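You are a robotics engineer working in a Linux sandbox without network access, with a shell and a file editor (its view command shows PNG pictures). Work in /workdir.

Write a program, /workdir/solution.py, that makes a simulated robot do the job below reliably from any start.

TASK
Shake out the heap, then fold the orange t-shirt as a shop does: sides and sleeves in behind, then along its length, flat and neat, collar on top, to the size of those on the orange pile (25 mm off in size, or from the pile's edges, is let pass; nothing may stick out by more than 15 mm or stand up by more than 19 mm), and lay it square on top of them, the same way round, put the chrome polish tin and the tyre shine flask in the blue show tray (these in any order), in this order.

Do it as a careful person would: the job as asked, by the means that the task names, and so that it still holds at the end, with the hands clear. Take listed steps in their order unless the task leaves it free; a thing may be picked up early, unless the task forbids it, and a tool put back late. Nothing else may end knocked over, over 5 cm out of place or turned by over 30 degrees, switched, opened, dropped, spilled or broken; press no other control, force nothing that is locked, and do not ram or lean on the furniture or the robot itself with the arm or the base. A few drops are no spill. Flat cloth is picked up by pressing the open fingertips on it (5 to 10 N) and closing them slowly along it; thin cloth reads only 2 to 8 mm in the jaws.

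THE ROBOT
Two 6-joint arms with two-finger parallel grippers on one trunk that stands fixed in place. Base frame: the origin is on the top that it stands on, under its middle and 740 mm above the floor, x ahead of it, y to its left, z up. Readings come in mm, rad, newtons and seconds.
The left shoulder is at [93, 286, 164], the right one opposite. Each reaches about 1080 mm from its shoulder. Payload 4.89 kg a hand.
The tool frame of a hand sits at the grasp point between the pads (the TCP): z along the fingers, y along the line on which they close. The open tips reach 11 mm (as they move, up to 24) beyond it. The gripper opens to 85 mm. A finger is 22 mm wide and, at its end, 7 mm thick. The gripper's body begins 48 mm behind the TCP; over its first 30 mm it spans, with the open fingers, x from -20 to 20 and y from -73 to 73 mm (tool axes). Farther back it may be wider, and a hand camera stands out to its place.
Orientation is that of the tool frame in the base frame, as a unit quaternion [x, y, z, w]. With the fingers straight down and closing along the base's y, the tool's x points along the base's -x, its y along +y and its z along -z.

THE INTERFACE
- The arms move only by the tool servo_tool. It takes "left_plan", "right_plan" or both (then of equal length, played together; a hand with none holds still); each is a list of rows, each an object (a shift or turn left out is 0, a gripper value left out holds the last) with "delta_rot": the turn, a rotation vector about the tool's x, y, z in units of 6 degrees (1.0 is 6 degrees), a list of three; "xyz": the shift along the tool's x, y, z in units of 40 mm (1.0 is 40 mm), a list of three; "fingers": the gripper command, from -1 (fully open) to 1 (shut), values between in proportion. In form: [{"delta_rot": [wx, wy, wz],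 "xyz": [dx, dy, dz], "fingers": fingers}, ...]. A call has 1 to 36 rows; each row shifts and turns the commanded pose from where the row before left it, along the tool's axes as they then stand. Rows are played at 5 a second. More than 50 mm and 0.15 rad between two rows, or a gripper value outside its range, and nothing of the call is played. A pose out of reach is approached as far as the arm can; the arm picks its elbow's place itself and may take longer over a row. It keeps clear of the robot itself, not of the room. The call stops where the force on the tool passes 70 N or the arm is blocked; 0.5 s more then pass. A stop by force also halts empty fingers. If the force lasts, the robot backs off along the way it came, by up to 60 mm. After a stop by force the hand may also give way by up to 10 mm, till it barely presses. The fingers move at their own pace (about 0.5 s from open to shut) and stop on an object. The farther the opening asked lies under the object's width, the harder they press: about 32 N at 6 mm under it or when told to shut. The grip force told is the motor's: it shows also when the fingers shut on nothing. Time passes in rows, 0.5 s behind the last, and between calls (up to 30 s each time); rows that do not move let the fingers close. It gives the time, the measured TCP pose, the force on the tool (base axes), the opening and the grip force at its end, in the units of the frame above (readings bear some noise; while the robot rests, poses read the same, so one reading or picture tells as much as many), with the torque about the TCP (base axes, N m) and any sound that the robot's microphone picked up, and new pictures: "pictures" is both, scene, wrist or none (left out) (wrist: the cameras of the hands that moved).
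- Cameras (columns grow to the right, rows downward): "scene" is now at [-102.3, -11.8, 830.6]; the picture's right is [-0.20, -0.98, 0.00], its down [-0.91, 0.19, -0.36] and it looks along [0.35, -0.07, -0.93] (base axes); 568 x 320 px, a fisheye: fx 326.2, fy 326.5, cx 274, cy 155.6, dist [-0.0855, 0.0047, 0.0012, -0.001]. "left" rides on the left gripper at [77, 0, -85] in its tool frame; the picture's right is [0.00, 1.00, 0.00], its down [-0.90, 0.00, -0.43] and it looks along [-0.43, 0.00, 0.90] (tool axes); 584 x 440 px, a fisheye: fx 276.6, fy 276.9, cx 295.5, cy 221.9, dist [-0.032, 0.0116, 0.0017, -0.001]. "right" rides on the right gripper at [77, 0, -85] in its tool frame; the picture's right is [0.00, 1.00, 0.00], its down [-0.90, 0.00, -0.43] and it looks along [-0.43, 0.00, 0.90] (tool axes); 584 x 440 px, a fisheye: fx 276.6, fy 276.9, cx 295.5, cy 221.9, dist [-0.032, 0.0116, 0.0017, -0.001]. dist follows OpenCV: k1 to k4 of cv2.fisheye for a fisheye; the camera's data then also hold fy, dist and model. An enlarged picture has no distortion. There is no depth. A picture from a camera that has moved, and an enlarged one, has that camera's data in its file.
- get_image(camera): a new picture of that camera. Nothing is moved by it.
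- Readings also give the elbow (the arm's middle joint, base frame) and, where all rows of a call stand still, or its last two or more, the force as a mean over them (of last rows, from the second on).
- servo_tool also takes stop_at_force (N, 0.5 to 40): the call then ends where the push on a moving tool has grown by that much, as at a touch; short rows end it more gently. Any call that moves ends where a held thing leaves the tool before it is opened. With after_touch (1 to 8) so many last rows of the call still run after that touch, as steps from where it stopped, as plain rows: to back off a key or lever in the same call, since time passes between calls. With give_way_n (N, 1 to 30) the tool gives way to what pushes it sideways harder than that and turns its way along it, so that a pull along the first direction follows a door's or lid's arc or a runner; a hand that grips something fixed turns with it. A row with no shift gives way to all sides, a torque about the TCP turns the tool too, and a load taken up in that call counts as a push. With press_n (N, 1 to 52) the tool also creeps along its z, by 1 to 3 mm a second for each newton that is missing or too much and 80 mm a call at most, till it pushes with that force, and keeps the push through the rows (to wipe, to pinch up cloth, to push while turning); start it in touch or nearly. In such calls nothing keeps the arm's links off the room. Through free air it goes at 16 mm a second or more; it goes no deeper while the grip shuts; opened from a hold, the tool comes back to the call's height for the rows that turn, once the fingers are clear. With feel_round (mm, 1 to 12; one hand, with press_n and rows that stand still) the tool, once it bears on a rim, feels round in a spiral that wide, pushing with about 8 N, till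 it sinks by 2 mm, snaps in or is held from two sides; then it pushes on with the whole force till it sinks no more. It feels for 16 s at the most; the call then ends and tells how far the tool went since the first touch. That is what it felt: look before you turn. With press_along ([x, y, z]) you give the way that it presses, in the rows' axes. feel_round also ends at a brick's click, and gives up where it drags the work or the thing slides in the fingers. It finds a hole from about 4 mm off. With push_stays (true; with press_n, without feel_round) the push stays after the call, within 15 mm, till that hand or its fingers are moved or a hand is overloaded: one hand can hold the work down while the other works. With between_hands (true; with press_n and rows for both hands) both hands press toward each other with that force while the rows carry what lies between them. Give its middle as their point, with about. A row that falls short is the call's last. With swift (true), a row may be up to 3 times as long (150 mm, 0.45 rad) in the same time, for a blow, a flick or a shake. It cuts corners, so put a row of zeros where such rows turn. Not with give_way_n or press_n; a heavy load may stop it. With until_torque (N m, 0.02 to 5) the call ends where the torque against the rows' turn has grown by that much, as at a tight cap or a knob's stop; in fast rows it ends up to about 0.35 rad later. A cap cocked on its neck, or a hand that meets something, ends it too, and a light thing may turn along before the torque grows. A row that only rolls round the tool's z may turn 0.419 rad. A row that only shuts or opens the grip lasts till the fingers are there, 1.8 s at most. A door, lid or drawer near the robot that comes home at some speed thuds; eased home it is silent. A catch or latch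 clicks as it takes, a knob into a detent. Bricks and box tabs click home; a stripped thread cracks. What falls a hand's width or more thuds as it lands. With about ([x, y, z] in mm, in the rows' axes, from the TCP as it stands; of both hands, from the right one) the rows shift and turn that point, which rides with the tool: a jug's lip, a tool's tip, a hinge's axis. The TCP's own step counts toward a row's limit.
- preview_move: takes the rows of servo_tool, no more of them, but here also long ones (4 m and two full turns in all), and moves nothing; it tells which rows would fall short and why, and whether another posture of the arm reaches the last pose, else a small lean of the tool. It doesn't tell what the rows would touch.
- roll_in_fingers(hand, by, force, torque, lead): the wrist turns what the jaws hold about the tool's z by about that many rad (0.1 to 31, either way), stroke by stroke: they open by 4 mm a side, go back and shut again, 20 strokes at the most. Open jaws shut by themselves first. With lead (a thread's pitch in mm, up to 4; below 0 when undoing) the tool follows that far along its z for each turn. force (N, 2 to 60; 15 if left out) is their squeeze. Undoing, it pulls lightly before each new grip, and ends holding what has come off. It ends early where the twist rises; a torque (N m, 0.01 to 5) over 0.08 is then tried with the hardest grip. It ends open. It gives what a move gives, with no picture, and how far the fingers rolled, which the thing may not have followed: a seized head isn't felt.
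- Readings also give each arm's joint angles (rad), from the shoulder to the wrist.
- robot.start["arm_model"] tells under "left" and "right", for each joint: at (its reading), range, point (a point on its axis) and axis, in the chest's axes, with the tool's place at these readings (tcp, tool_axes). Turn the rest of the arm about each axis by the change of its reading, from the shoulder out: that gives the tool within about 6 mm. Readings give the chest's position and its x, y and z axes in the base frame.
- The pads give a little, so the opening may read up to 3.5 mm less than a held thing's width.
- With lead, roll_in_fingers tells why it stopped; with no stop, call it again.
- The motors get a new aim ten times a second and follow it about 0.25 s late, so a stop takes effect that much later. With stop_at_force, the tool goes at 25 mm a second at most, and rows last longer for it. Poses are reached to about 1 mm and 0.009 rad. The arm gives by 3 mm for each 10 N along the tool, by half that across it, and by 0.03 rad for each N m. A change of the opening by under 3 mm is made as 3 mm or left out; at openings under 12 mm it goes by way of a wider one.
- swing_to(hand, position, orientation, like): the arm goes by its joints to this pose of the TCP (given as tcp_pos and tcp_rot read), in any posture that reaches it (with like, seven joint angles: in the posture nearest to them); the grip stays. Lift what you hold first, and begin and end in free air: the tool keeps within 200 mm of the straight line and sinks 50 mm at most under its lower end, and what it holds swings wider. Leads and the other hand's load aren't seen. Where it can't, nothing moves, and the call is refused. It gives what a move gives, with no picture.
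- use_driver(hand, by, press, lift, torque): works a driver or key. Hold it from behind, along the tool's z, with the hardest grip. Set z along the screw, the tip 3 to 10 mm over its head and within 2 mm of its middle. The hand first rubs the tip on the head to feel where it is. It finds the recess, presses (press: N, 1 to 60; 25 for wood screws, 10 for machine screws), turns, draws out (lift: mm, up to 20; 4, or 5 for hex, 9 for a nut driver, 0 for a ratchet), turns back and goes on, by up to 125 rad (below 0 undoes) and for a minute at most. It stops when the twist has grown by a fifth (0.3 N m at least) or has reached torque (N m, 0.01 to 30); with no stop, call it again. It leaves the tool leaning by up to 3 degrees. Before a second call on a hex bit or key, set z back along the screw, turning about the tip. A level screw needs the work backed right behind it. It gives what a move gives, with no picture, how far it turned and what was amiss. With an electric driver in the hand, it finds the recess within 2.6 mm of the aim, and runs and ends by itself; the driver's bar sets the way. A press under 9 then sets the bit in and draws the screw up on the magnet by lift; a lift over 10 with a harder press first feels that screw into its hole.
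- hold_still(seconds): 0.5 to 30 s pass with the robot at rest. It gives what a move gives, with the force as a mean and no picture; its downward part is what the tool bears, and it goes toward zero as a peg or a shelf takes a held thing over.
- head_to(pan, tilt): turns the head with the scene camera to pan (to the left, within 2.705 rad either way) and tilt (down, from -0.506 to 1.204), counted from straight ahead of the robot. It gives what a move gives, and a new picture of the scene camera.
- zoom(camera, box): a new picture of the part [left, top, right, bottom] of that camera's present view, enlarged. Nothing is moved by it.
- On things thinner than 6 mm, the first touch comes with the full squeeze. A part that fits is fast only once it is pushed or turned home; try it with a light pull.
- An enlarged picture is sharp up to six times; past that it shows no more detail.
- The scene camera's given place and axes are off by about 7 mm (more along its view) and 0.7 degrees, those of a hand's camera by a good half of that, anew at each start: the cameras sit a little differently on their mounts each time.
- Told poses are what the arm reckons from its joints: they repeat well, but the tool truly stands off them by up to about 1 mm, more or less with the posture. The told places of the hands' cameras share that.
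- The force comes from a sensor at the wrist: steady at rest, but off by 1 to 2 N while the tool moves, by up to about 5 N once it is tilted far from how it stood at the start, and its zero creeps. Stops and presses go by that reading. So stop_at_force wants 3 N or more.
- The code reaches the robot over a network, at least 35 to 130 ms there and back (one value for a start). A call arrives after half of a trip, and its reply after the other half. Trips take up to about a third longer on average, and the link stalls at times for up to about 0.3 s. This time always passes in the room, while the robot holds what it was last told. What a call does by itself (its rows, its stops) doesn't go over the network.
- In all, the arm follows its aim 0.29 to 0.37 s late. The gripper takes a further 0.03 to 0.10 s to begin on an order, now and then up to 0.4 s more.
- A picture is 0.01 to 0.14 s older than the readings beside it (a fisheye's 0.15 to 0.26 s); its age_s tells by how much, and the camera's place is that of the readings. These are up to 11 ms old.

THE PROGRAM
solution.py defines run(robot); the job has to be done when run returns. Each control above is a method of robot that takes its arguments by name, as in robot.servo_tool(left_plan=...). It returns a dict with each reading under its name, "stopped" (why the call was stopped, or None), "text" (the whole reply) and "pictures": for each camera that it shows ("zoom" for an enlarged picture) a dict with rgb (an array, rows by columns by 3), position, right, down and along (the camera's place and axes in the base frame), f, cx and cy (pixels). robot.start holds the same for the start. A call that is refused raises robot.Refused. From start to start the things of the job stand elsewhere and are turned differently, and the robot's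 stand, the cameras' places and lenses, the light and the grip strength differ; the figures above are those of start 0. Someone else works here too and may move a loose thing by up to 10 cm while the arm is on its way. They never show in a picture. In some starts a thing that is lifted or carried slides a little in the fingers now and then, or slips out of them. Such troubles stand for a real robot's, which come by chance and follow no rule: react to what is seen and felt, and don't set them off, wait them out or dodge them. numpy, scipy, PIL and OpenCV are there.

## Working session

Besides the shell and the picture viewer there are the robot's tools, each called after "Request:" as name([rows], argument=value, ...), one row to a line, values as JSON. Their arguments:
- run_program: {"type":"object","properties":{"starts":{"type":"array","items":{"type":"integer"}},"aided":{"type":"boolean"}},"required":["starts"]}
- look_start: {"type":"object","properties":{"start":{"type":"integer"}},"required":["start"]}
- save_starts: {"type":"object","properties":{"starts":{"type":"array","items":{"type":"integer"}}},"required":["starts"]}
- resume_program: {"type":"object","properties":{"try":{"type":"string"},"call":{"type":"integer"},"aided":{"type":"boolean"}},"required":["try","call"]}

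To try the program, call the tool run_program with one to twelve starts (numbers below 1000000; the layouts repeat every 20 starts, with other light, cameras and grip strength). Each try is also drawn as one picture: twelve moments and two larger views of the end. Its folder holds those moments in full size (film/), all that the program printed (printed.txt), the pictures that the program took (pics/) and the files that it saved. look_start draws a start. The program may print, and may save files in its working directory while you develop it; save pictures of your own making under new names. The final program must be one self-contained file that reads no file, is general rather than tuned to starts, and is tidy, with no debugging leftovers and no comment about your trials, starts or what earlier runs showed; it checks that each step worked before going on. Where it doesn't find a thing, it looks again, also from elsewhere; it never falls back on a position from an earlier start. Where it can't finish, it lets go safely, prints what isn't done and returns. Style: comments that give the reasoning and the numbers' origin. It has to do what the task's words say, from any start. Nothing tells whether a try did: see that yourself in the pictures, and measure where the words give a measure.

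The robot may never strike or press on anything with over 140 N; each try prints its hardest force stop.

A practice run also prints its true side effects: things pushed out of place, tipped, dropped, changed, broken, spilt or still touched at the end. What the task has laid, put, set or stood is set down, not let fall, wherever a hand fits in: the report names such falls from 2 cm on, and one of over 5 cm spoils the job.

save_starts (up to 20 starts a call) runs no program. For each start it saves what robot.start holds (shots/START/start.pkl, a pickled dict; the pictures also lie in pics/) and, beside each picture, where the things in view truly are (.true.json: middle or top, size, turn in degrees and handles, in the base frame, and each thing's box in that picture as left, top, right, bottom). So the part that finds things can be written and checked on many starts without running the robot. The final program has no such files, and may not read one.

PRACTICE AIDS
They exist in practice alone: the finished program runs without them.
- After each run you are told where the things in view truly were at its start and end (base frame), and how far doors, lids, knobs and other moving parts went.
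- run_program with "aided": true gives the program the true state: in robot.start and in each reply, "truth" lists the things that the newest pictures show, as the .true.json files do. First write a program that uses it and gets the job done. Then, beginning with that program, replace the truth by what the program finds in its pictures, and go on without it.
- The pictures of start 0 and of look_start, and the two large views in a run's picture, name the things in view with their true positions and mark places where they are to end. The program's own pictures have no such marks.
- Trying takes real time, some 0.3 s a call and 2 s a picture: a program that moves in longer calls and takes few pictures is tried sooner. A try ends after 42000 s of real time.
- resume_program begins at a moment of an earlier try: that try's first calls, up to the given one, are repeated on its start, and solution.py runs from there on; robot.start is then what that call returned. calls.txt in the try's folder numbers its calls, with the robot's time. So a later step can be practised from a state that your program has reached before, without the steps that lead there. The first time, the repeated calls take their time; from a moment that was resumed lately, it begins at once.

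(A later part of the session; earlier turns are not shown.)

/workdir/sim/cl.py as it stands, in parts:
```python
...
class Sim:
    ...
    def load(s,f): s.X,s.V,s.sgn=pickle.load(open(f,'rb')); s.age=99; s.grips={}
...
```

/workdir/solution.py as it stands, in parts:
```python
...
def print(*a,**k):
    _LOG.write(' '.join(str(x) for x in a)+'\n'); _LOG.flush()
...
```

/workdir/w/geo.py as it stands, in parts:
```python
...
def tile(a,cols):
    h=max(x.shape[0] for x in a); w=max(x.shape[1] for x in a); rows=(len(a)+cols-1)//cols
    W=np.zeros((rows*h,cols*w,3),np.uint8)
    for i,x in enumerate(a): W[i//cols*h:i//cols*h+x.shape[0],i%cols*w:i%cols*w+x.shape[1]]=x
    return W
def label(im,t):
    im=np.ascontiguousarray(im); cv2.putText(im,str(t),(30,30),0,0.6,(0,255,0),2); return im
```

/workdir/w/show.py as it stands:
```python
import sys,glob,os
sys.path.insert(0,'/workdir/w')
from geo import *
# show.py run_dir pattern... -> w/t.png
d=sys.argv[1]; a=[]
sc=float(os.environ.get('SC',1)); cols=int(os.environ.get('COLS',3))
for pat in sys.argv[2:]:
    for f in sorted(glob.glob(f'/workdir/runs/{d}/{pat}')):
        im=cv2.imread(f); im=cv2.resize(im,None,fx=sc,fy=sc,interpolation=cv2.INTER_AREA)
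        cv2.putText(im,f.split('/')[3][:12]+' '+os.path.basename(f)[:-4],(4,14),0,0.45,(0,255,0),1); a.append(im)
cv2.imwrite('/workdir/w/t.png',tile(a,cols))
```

```bash
cd /workdir; python3 - <<'E'
import sys,glob,cv2,numpy as np
sys.path.insert(0,'w')
from geo import *
a=[]
for s in (0,1,2,3,5,6,9,10,13,16,17,18):
    im=cv2.imread(f'runs/004_start{s}/pics/001_right.png'); a.append(label(im[0:330,100:500],s))
cv2.imwrite('w/t.png',tile(a,4))
E
cat runs/004_start1/solution.py | tail -30; python3 - <<'E'
import pickle,glob,numpy as np,json
S=np.sqrt(.5)
def B(p): return np.array([(p[0]+p[1])*S,(p[1]-p[0])*S])
for s in range(20):
    T={}
    for f in glob.glob(f'/workdir/shots/{s}/pics/*.true.json'):
        j=json.load(open(f))
        for t in (j if isinstance(j,list) else j.get('things',[])): T.setdefault(t['name'],t)
    print(s,' | '.join('%s %s %s'%(n.split()[-1] if 'fold' not in n else 'pile',B(t['centre']).round().astype(int) if 'centre' in t else '',round(t.get('yaw',0)-45)) for n,t in sorted(T.items())))
print({n:t.get('size') for n,t in T.items()})
E
```

```text
    def move(s,goals,note='',step=48,turn=None,**k):
        """goals: hand -> list of waypoints (pos, rot[, fingers]); legs are played together."""
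        turn=turn or (0.42 if step>50 else 0.145)
        if step>50: k['swift']=True
        goals={h:(g if isinstance(g,list) else [g]) for h,g in goals.items()}
        m=max(len(g) for g in goals.values())
        cur={h:(s.pos(h),s.rot(h)) for h in goals}; paths={h:[] for h in goals}
        for i in range(m):
            leg={h:g[min(i,len(g)-1)] for h,g in goals.items()}
            n=1
            for h,g in leg.items():
                n=max(n,int(np.ceil(np.linalg.norm(np.array(g[0])-cur[h][0])/step)),int(np.ceil((cur[h][1].inv()*g[1]).magnitude()/turn)))
            for h,g in leg.items():
                p0,R0=cur[h]; w=(R0.inv()*g[1]).as_rotvec(); d=np.array(g[0],float)-p0
                for j in range(1,n+1):
                    paths[h].append((p0+d*j/n,R0*Rot.from_rotvec(w*j/n),g[2] if len(g)>2 else None))
                cur[h]=(p0+d,g[1])
        return s.play(paths,note,**k)
def gw(w): return 1-2*w/85
def run(robot):
    import os
    print('begin',time.time(),os.cpu_count())
    b=Bot(robot)
    b.move({'left':(np.array([430,330,620.]),down(np.pi/4)),'right':(np.array([330,-130,500.]),down(0))},'survey',step=120,pictures='wrist')
    b.move({'left':(np.array([560,560,450.]),down(np.pi/4))},'pile',step=120,pictures='wrist')
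    b.call('zoom',camera='left',box=[146,40,446,266])
    b.move({'left':[(np.array([400,750,450.]),down(np.pi/4)),(np.array([50,900,450.]),down(np.pi/2))]},'aside',step=120)
    b.call('head_to',pan=0.45,tilt=0.85)
    b.call('zoom',camera='scene',box=[142,70,426,230])
    print('end',time.time())
0 tin [ 115 -293] -218 | pile [850  21] 0 | tray  -3 | t-shirt [ 552 -182] -45 | board [  88 -329] -218 | flask [  60 -364] -218
1 tin [ 210 -350] -224 | pile [921   4] 14 | tray  0 | t-shirt [ 602 -232] -45 | board [ 178 -382] -224 | flask [ 147 -414] -224
2 tin [ 199 -328] -185 | tray  -31 | t-shirt [ 602 -232] -45 | board [ 196 -373] -185 | flask [ 192 -418] -185
3 tin [ 273 -247] 131 | pile [941  70] -1 | tray  0 | t-shirt [ 602 -132] -45 | board [ 239 -277] 131 | flask [ 205 -307] 131
4 tin [ 111 -415] -42 | tray  -16 | t-shirt [ 602 -232] -45 | board [ 141 -381] -42 | flask [ 171 -348] -42
5 tin [ 210 -428] 58 | tray  14 | t-shirt [ 602 -232] -45 | board [ 172 -404] 58 | flask [ 133 -380] 58
6 tin [ 149 -426] -4 | tray  -27 | t-shirt [ 557 -249] -45 | board [ 153 -382] -4 | flask [ 156 -337] -4
7 tin [ 180 -378] -111 | pile [947 -23] 4 | tray  -18 | t-shirt [ 602 -232] -45 | board [ 222 -393] -111 | flask [ 264 -409] -111
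8 tin [ 216 -325] -207 | pile [893   1] 3 | tray  -5 | t-shirt [ 602 -232] -45 | board [ 197 -365] -207 | flask [ 175 -404] -207
9 tin [ 136 -380] -68 | tray  -3 | t-shirt [ 557 -249] -45 | board [ 179 -363] -68 | flask [ 220 -346] -68
10 tin [ 187 -394] 104 | tray  -14 | t-shirt [ 502 -232] -45 | board [ 144 -404] 104 | flask [ 100 -414] 104
11 tin [ 294 -379] 90 | pile [917 -26] -2 | tray  -26 | t-shirt [ 602 -232] -45 | board [ 249 -379] 90 | flask [ 204 -379] 90
12 tin [ 108 -361] -90 | pile [882  -9] -9 | tray  17 | t-shirt [ 602 -232] -45 | board [ 153 -361] -90 | flask [ 198 -361] -90
13 tin [ 175 -301] -174 | pile [917  -2] -7 | tray  -24 | t-shirt [ 602 -232] -45 | board [ 180 -346] -174 | flask [ 185 -391] -174
14 tin [ 214 -404] 100 | tray  25 | t-shirt [ 602 -232] -45 | board [ 170 -413] 100 | flask [ 126 -420] 100
15 tray [ 233 -115] -16 | tin [ 141 -421] -16 | tray  -16 | t-shirt [ 557 -249] -45 | board [ 153 -378] -16 | flask [ 165 -334] -16
16 tin [  65 -339] -94 | pile [866  -9] 4 | tray  37 | t-shirt [ 508 -249] -45 | board [ 110 -342] -94 | flask [ 156 -345] -94
17 tin [ 200 -380] 91 | tray  32 | t-shirt [ 502 -232] -45 | board [ 155 -381] 91 | flask [ 110 -383] 91
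18 tin [ 293 -321] 85 | pile [916  -4] -17 | tray  27 | t-shirt [ 557 -249] -45 | board [ 248 -317] 85 | flask [ 203 -313] 85
19 tin [ 177 -401] 4 | pile [896 -13] -7 | tray  -12 | t-shirt [ 602 -232] -45 | board [ 175 -356] 4 | flask [ 171 -311] 4
{'orange t-shirt': None, 'chrome polish tin': [52.0, 52.0, 36.0], 'meet tray': [124.0, 164.0], 'tyre shine flask': [44.0, 30.0, 103.0], 'polish board': [100.0, 170.0, 10.0], 'folded orange t-shirt': [286.0, 372.0, 20.0]}
```

View /workdir/w/t.png

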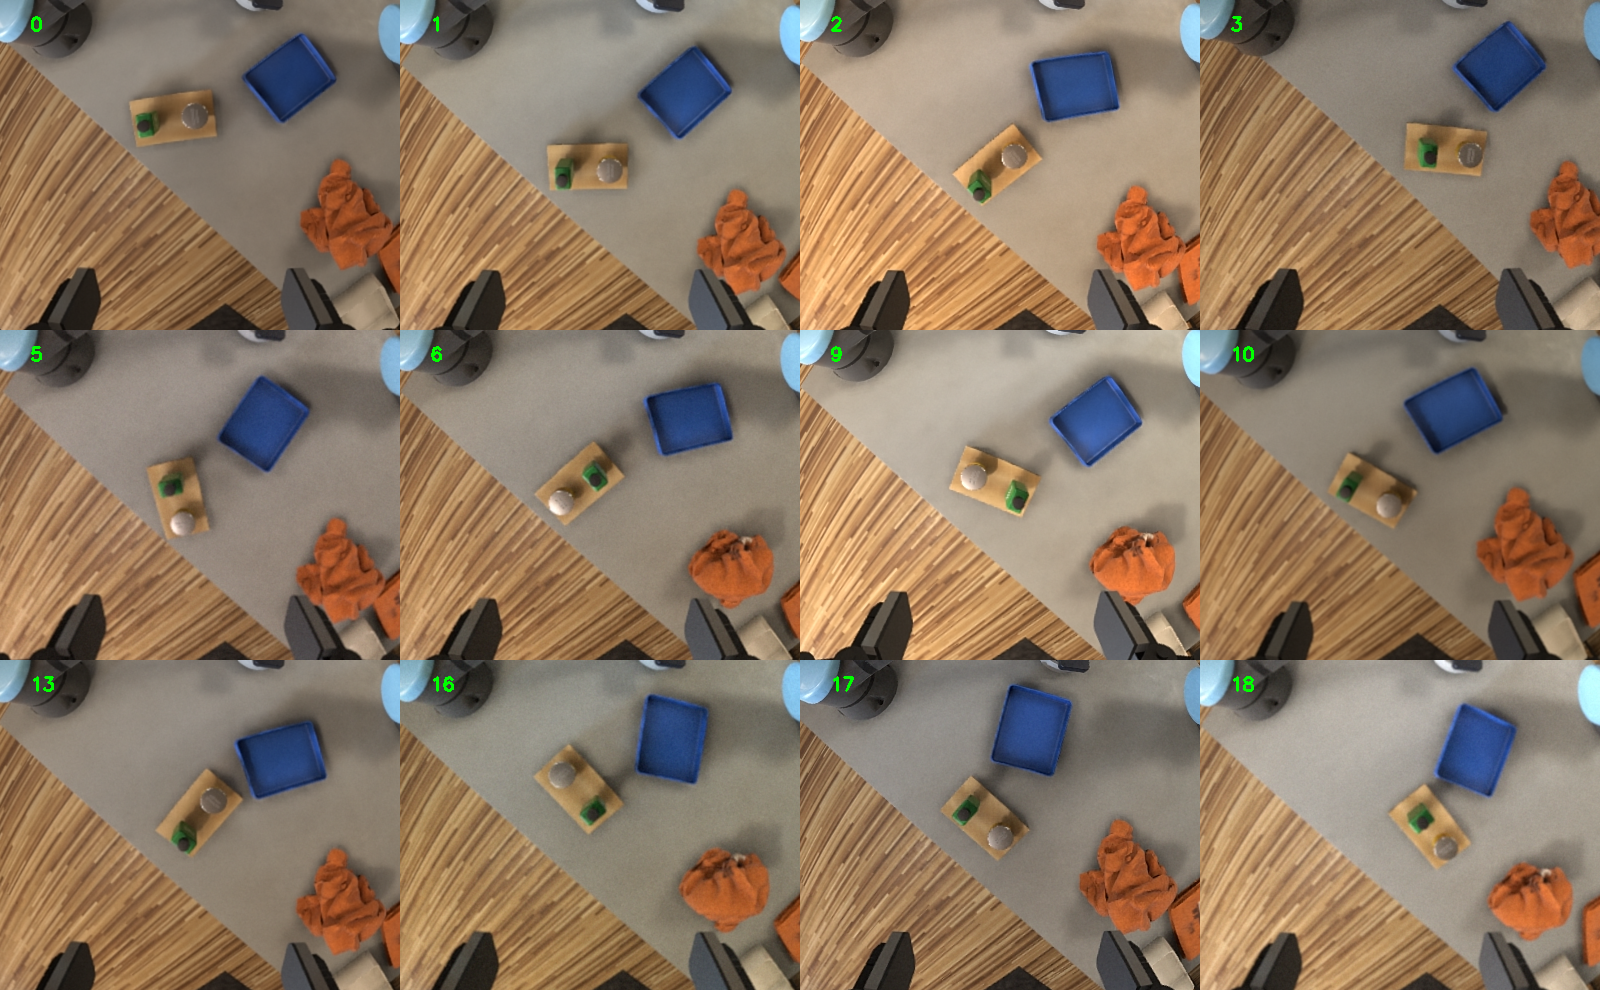

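```bash
cd /workdir; SC=0.55 COLS=6 python3 w/show.py '007_start*' v_01_heap.png v_02_line.png v_03_diag.png; grep -v "      T" runs/007_start2/log.txt | cut -c1-190 | tail -22; grep "      T" runs/007_start6/log.txt | sed -n '4,14p'; python3 -c "
import pickle
L=pickle.load(open('runs/007_start6/log.pkl','rb'))
for n,name,note,o in L[:14]: print(n,name,note,[k for k in o if k not in ('truth',)][-8:] if n in(1,7,11) else '')
print(L[10][3]['text'])"
```

```text
start 2
  1 head_to                   wall   2.7 t=1.3 L[548 304 371] w85.1 F[0.3, 0.2, -0.2] R[553 -95 315] w85.1 F[0.1, -0.1, 0.1] 
  2 servo_tool                wall   3.0 t=3.7 L[602 600 450] w85.1 F[0.2, -0.1, -0.3] R[553 -95 315] w85.1 F[-0.1, 0.5, 0.0] 
  3 servo_tool look heap      wall   5.3 t=6.9 L[446 262 629] w85.1 F[-0.1, 0.0, -0.8] R[ 383 -296  400] w85.1 F[0.4, 0.3, -0.1] 
  4 hold_still                wall   1.1 t=8.0 L[446 262 629] w85.1 F[-0.4, 0.0, -0.6] R[ 383 -296  400] w85.1 F[0.5, 0.2, 0.0] 
  5 get_image                 wall   1.6 t=None L[446 262 629] w85.1 F[-0.4, 0.0, -0.6] R[ 383 -296  400] w85.1 F[0.5, 0.2, 0.0] 
  6 zoom                      wall   1.5 t=None L[446 262 629] w85.1 F[-0.4, 0.0, -0.6] R[ 383 -296  400] w85.1 F[0.5, 0.2, 0.0] 
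  pinch left [ 486. -177.   nan] tilt nan
      T [[642.0, 158.0, 4.0], [549.0, 213.0, 2.0], [715.0, 250.0, 12.0], [576.0, 128.0, 1.0]] [515.0, 318.0, 5.0] 0.12 144.0
      T [[642.0, 158.0, 4.0], [549.0, 213.0, 2.0], [715.0, 250.0, 12.0], [576.0, 128.0, 1.0]] [515.0, 318.0, 5.0] 0.12 144.0
      T [[642.0, 158.0, 4.0], [549.0, 213.0, 2.0], [715.0, 250.0, 12.0], [576.0, 128.0, 1.0]] [515.0, 318.0, 5.0] 0.12 144.0
      T [[642.0, 158.0, 4.0], [549.0, 213.0, 2.0], [715.0, 250.0, 12.0], [576.0, 128.0, 1.0]] [515.0, 318.0, 5.0] 0.12 144.0
      T [[642.0, 158.0, 4.0], [549.0, 213.0, 2.0], [716.0, 251.0, 12.0], [576.0, 128.0, 1.0]] [515.0, 318.0, 5.0] 0.12 144.0
      T [[642.0, 158.0, 4.0], [549.0, 213.0, 2.0], [714.0, 261.0, 13.0], [576.0, 128.0, 1.0]] [515.0, 319.0, 5.0] 0.11 144.0
      T [[664.0, 236.0, 116.0], [556.0, 220.0, 327.0], [567.0, 199.0, 885.0], [526.0, 211.0, 219.0]] [488.0, 270.0, 570.0] 0.07 896.0
      T [[569.0, 309.0, 114.0], [582.0, 186.0, 330.0], [567.0, 199.0, 885.0], [573.0, 168.0, 219.0]] [486.0, 218.0, 562.0] 0.07 896.0
      T [[694.0, 146.0, 2.0], [422.0, 318.0, 2.0], [249.0, 658.0, 23.0], [514.0, 162.0, 1.0]] [311.0, 450.0, 2.0] 0.3 57.0
      T [[694.0, 146.0, 2.0], [422.0, 317.0, 2.0], [168.0, 701.0, -23.0], [514.0, 162.0, 1.0]] [311.0, 450.0, 2.0] 0.31 56.0
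      T [[694.0, 146.0, 2.0], [422.0, 317.0, 2.0], [168.0, 701.0, -23.0], [514.0, 162.0, 1.0]] [311.0, 450.0, 2.0] 0.31 56.0
1 head_to  ['right_moment', 'right_grip_width', 'right_gripper_force', 'right_joint angles', 'right_elbow', 'chest position', 'chest axes', 'head pan, tilt']
2 servo_tool  
3 servo_tool look heap 
4 hold_still  
5 get_image  
6 zoom  
7 servo_tool pinch over ['right_grip_width', 'right_gripper_force', 'right_joint angles', 'right_elbow', "left joints allow a turn about the tool's z of", 'chest position', 'chest axes', 'head pan, tilt']
8 servo_tool pinch down 
9 servo_tool pinch shut 
10 servo_tool lift 
11 servo_tool shake ['right_grip_width', 'right_gripper_force', 'right_joint angles', 'right_elbow', "left joints allow a turn about the tool's z of", 'chest position', 'chest axes', 'head pan, tilt']
12 servo_tool line 
13 servo_tool release 
14 servo_tool look line 
time_s: 25.9
left_tcp_pos: [553.3, 215.1, 878.6]
left_tcp_rot: [0.331, 0.8, -0.007, 0.5]
left_contact_force: [-0.5, -1.6, -0.5]
left_moment: [0.14, 0.15, 0.15]
left_grip_width: 6.0
left_gripper_force: 12.3
left_joint angles: [-0.04, 0.059, 0.0, 0.524, 1.587, 1.189, -0.613]
left_elbow: [86.0, 414.2, 588.0]
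right_tcp_pos: [381.2, -297.0, 399.7]
right_tcp_rot: [-0.707, 0.708, 0.001, 0.001]
right_contact_force: [0.2, 0.1, 0.2]
right_moment: [-0.01, 0.05, 0.01]
right_grip_width: 85.2
right_gripper_force: 0.1
right_joint angles: [-0.035, -0.401, 0.0, 1.751, 1.349, 1.569, -1.606]
right_elbow: [-106.0, -407.0, 555.0]
left joints allow a turn about the tool's z of: [2.443, -3.665]
chest position: [0.0, -0.0, 163.9]
chest axes: [[1.0, 0.0, 0.0], [0.0, 1.0, 0.0], [0.0, 0.0, 1.0]]
head pan, tilt: [0.45, 0.621]
```

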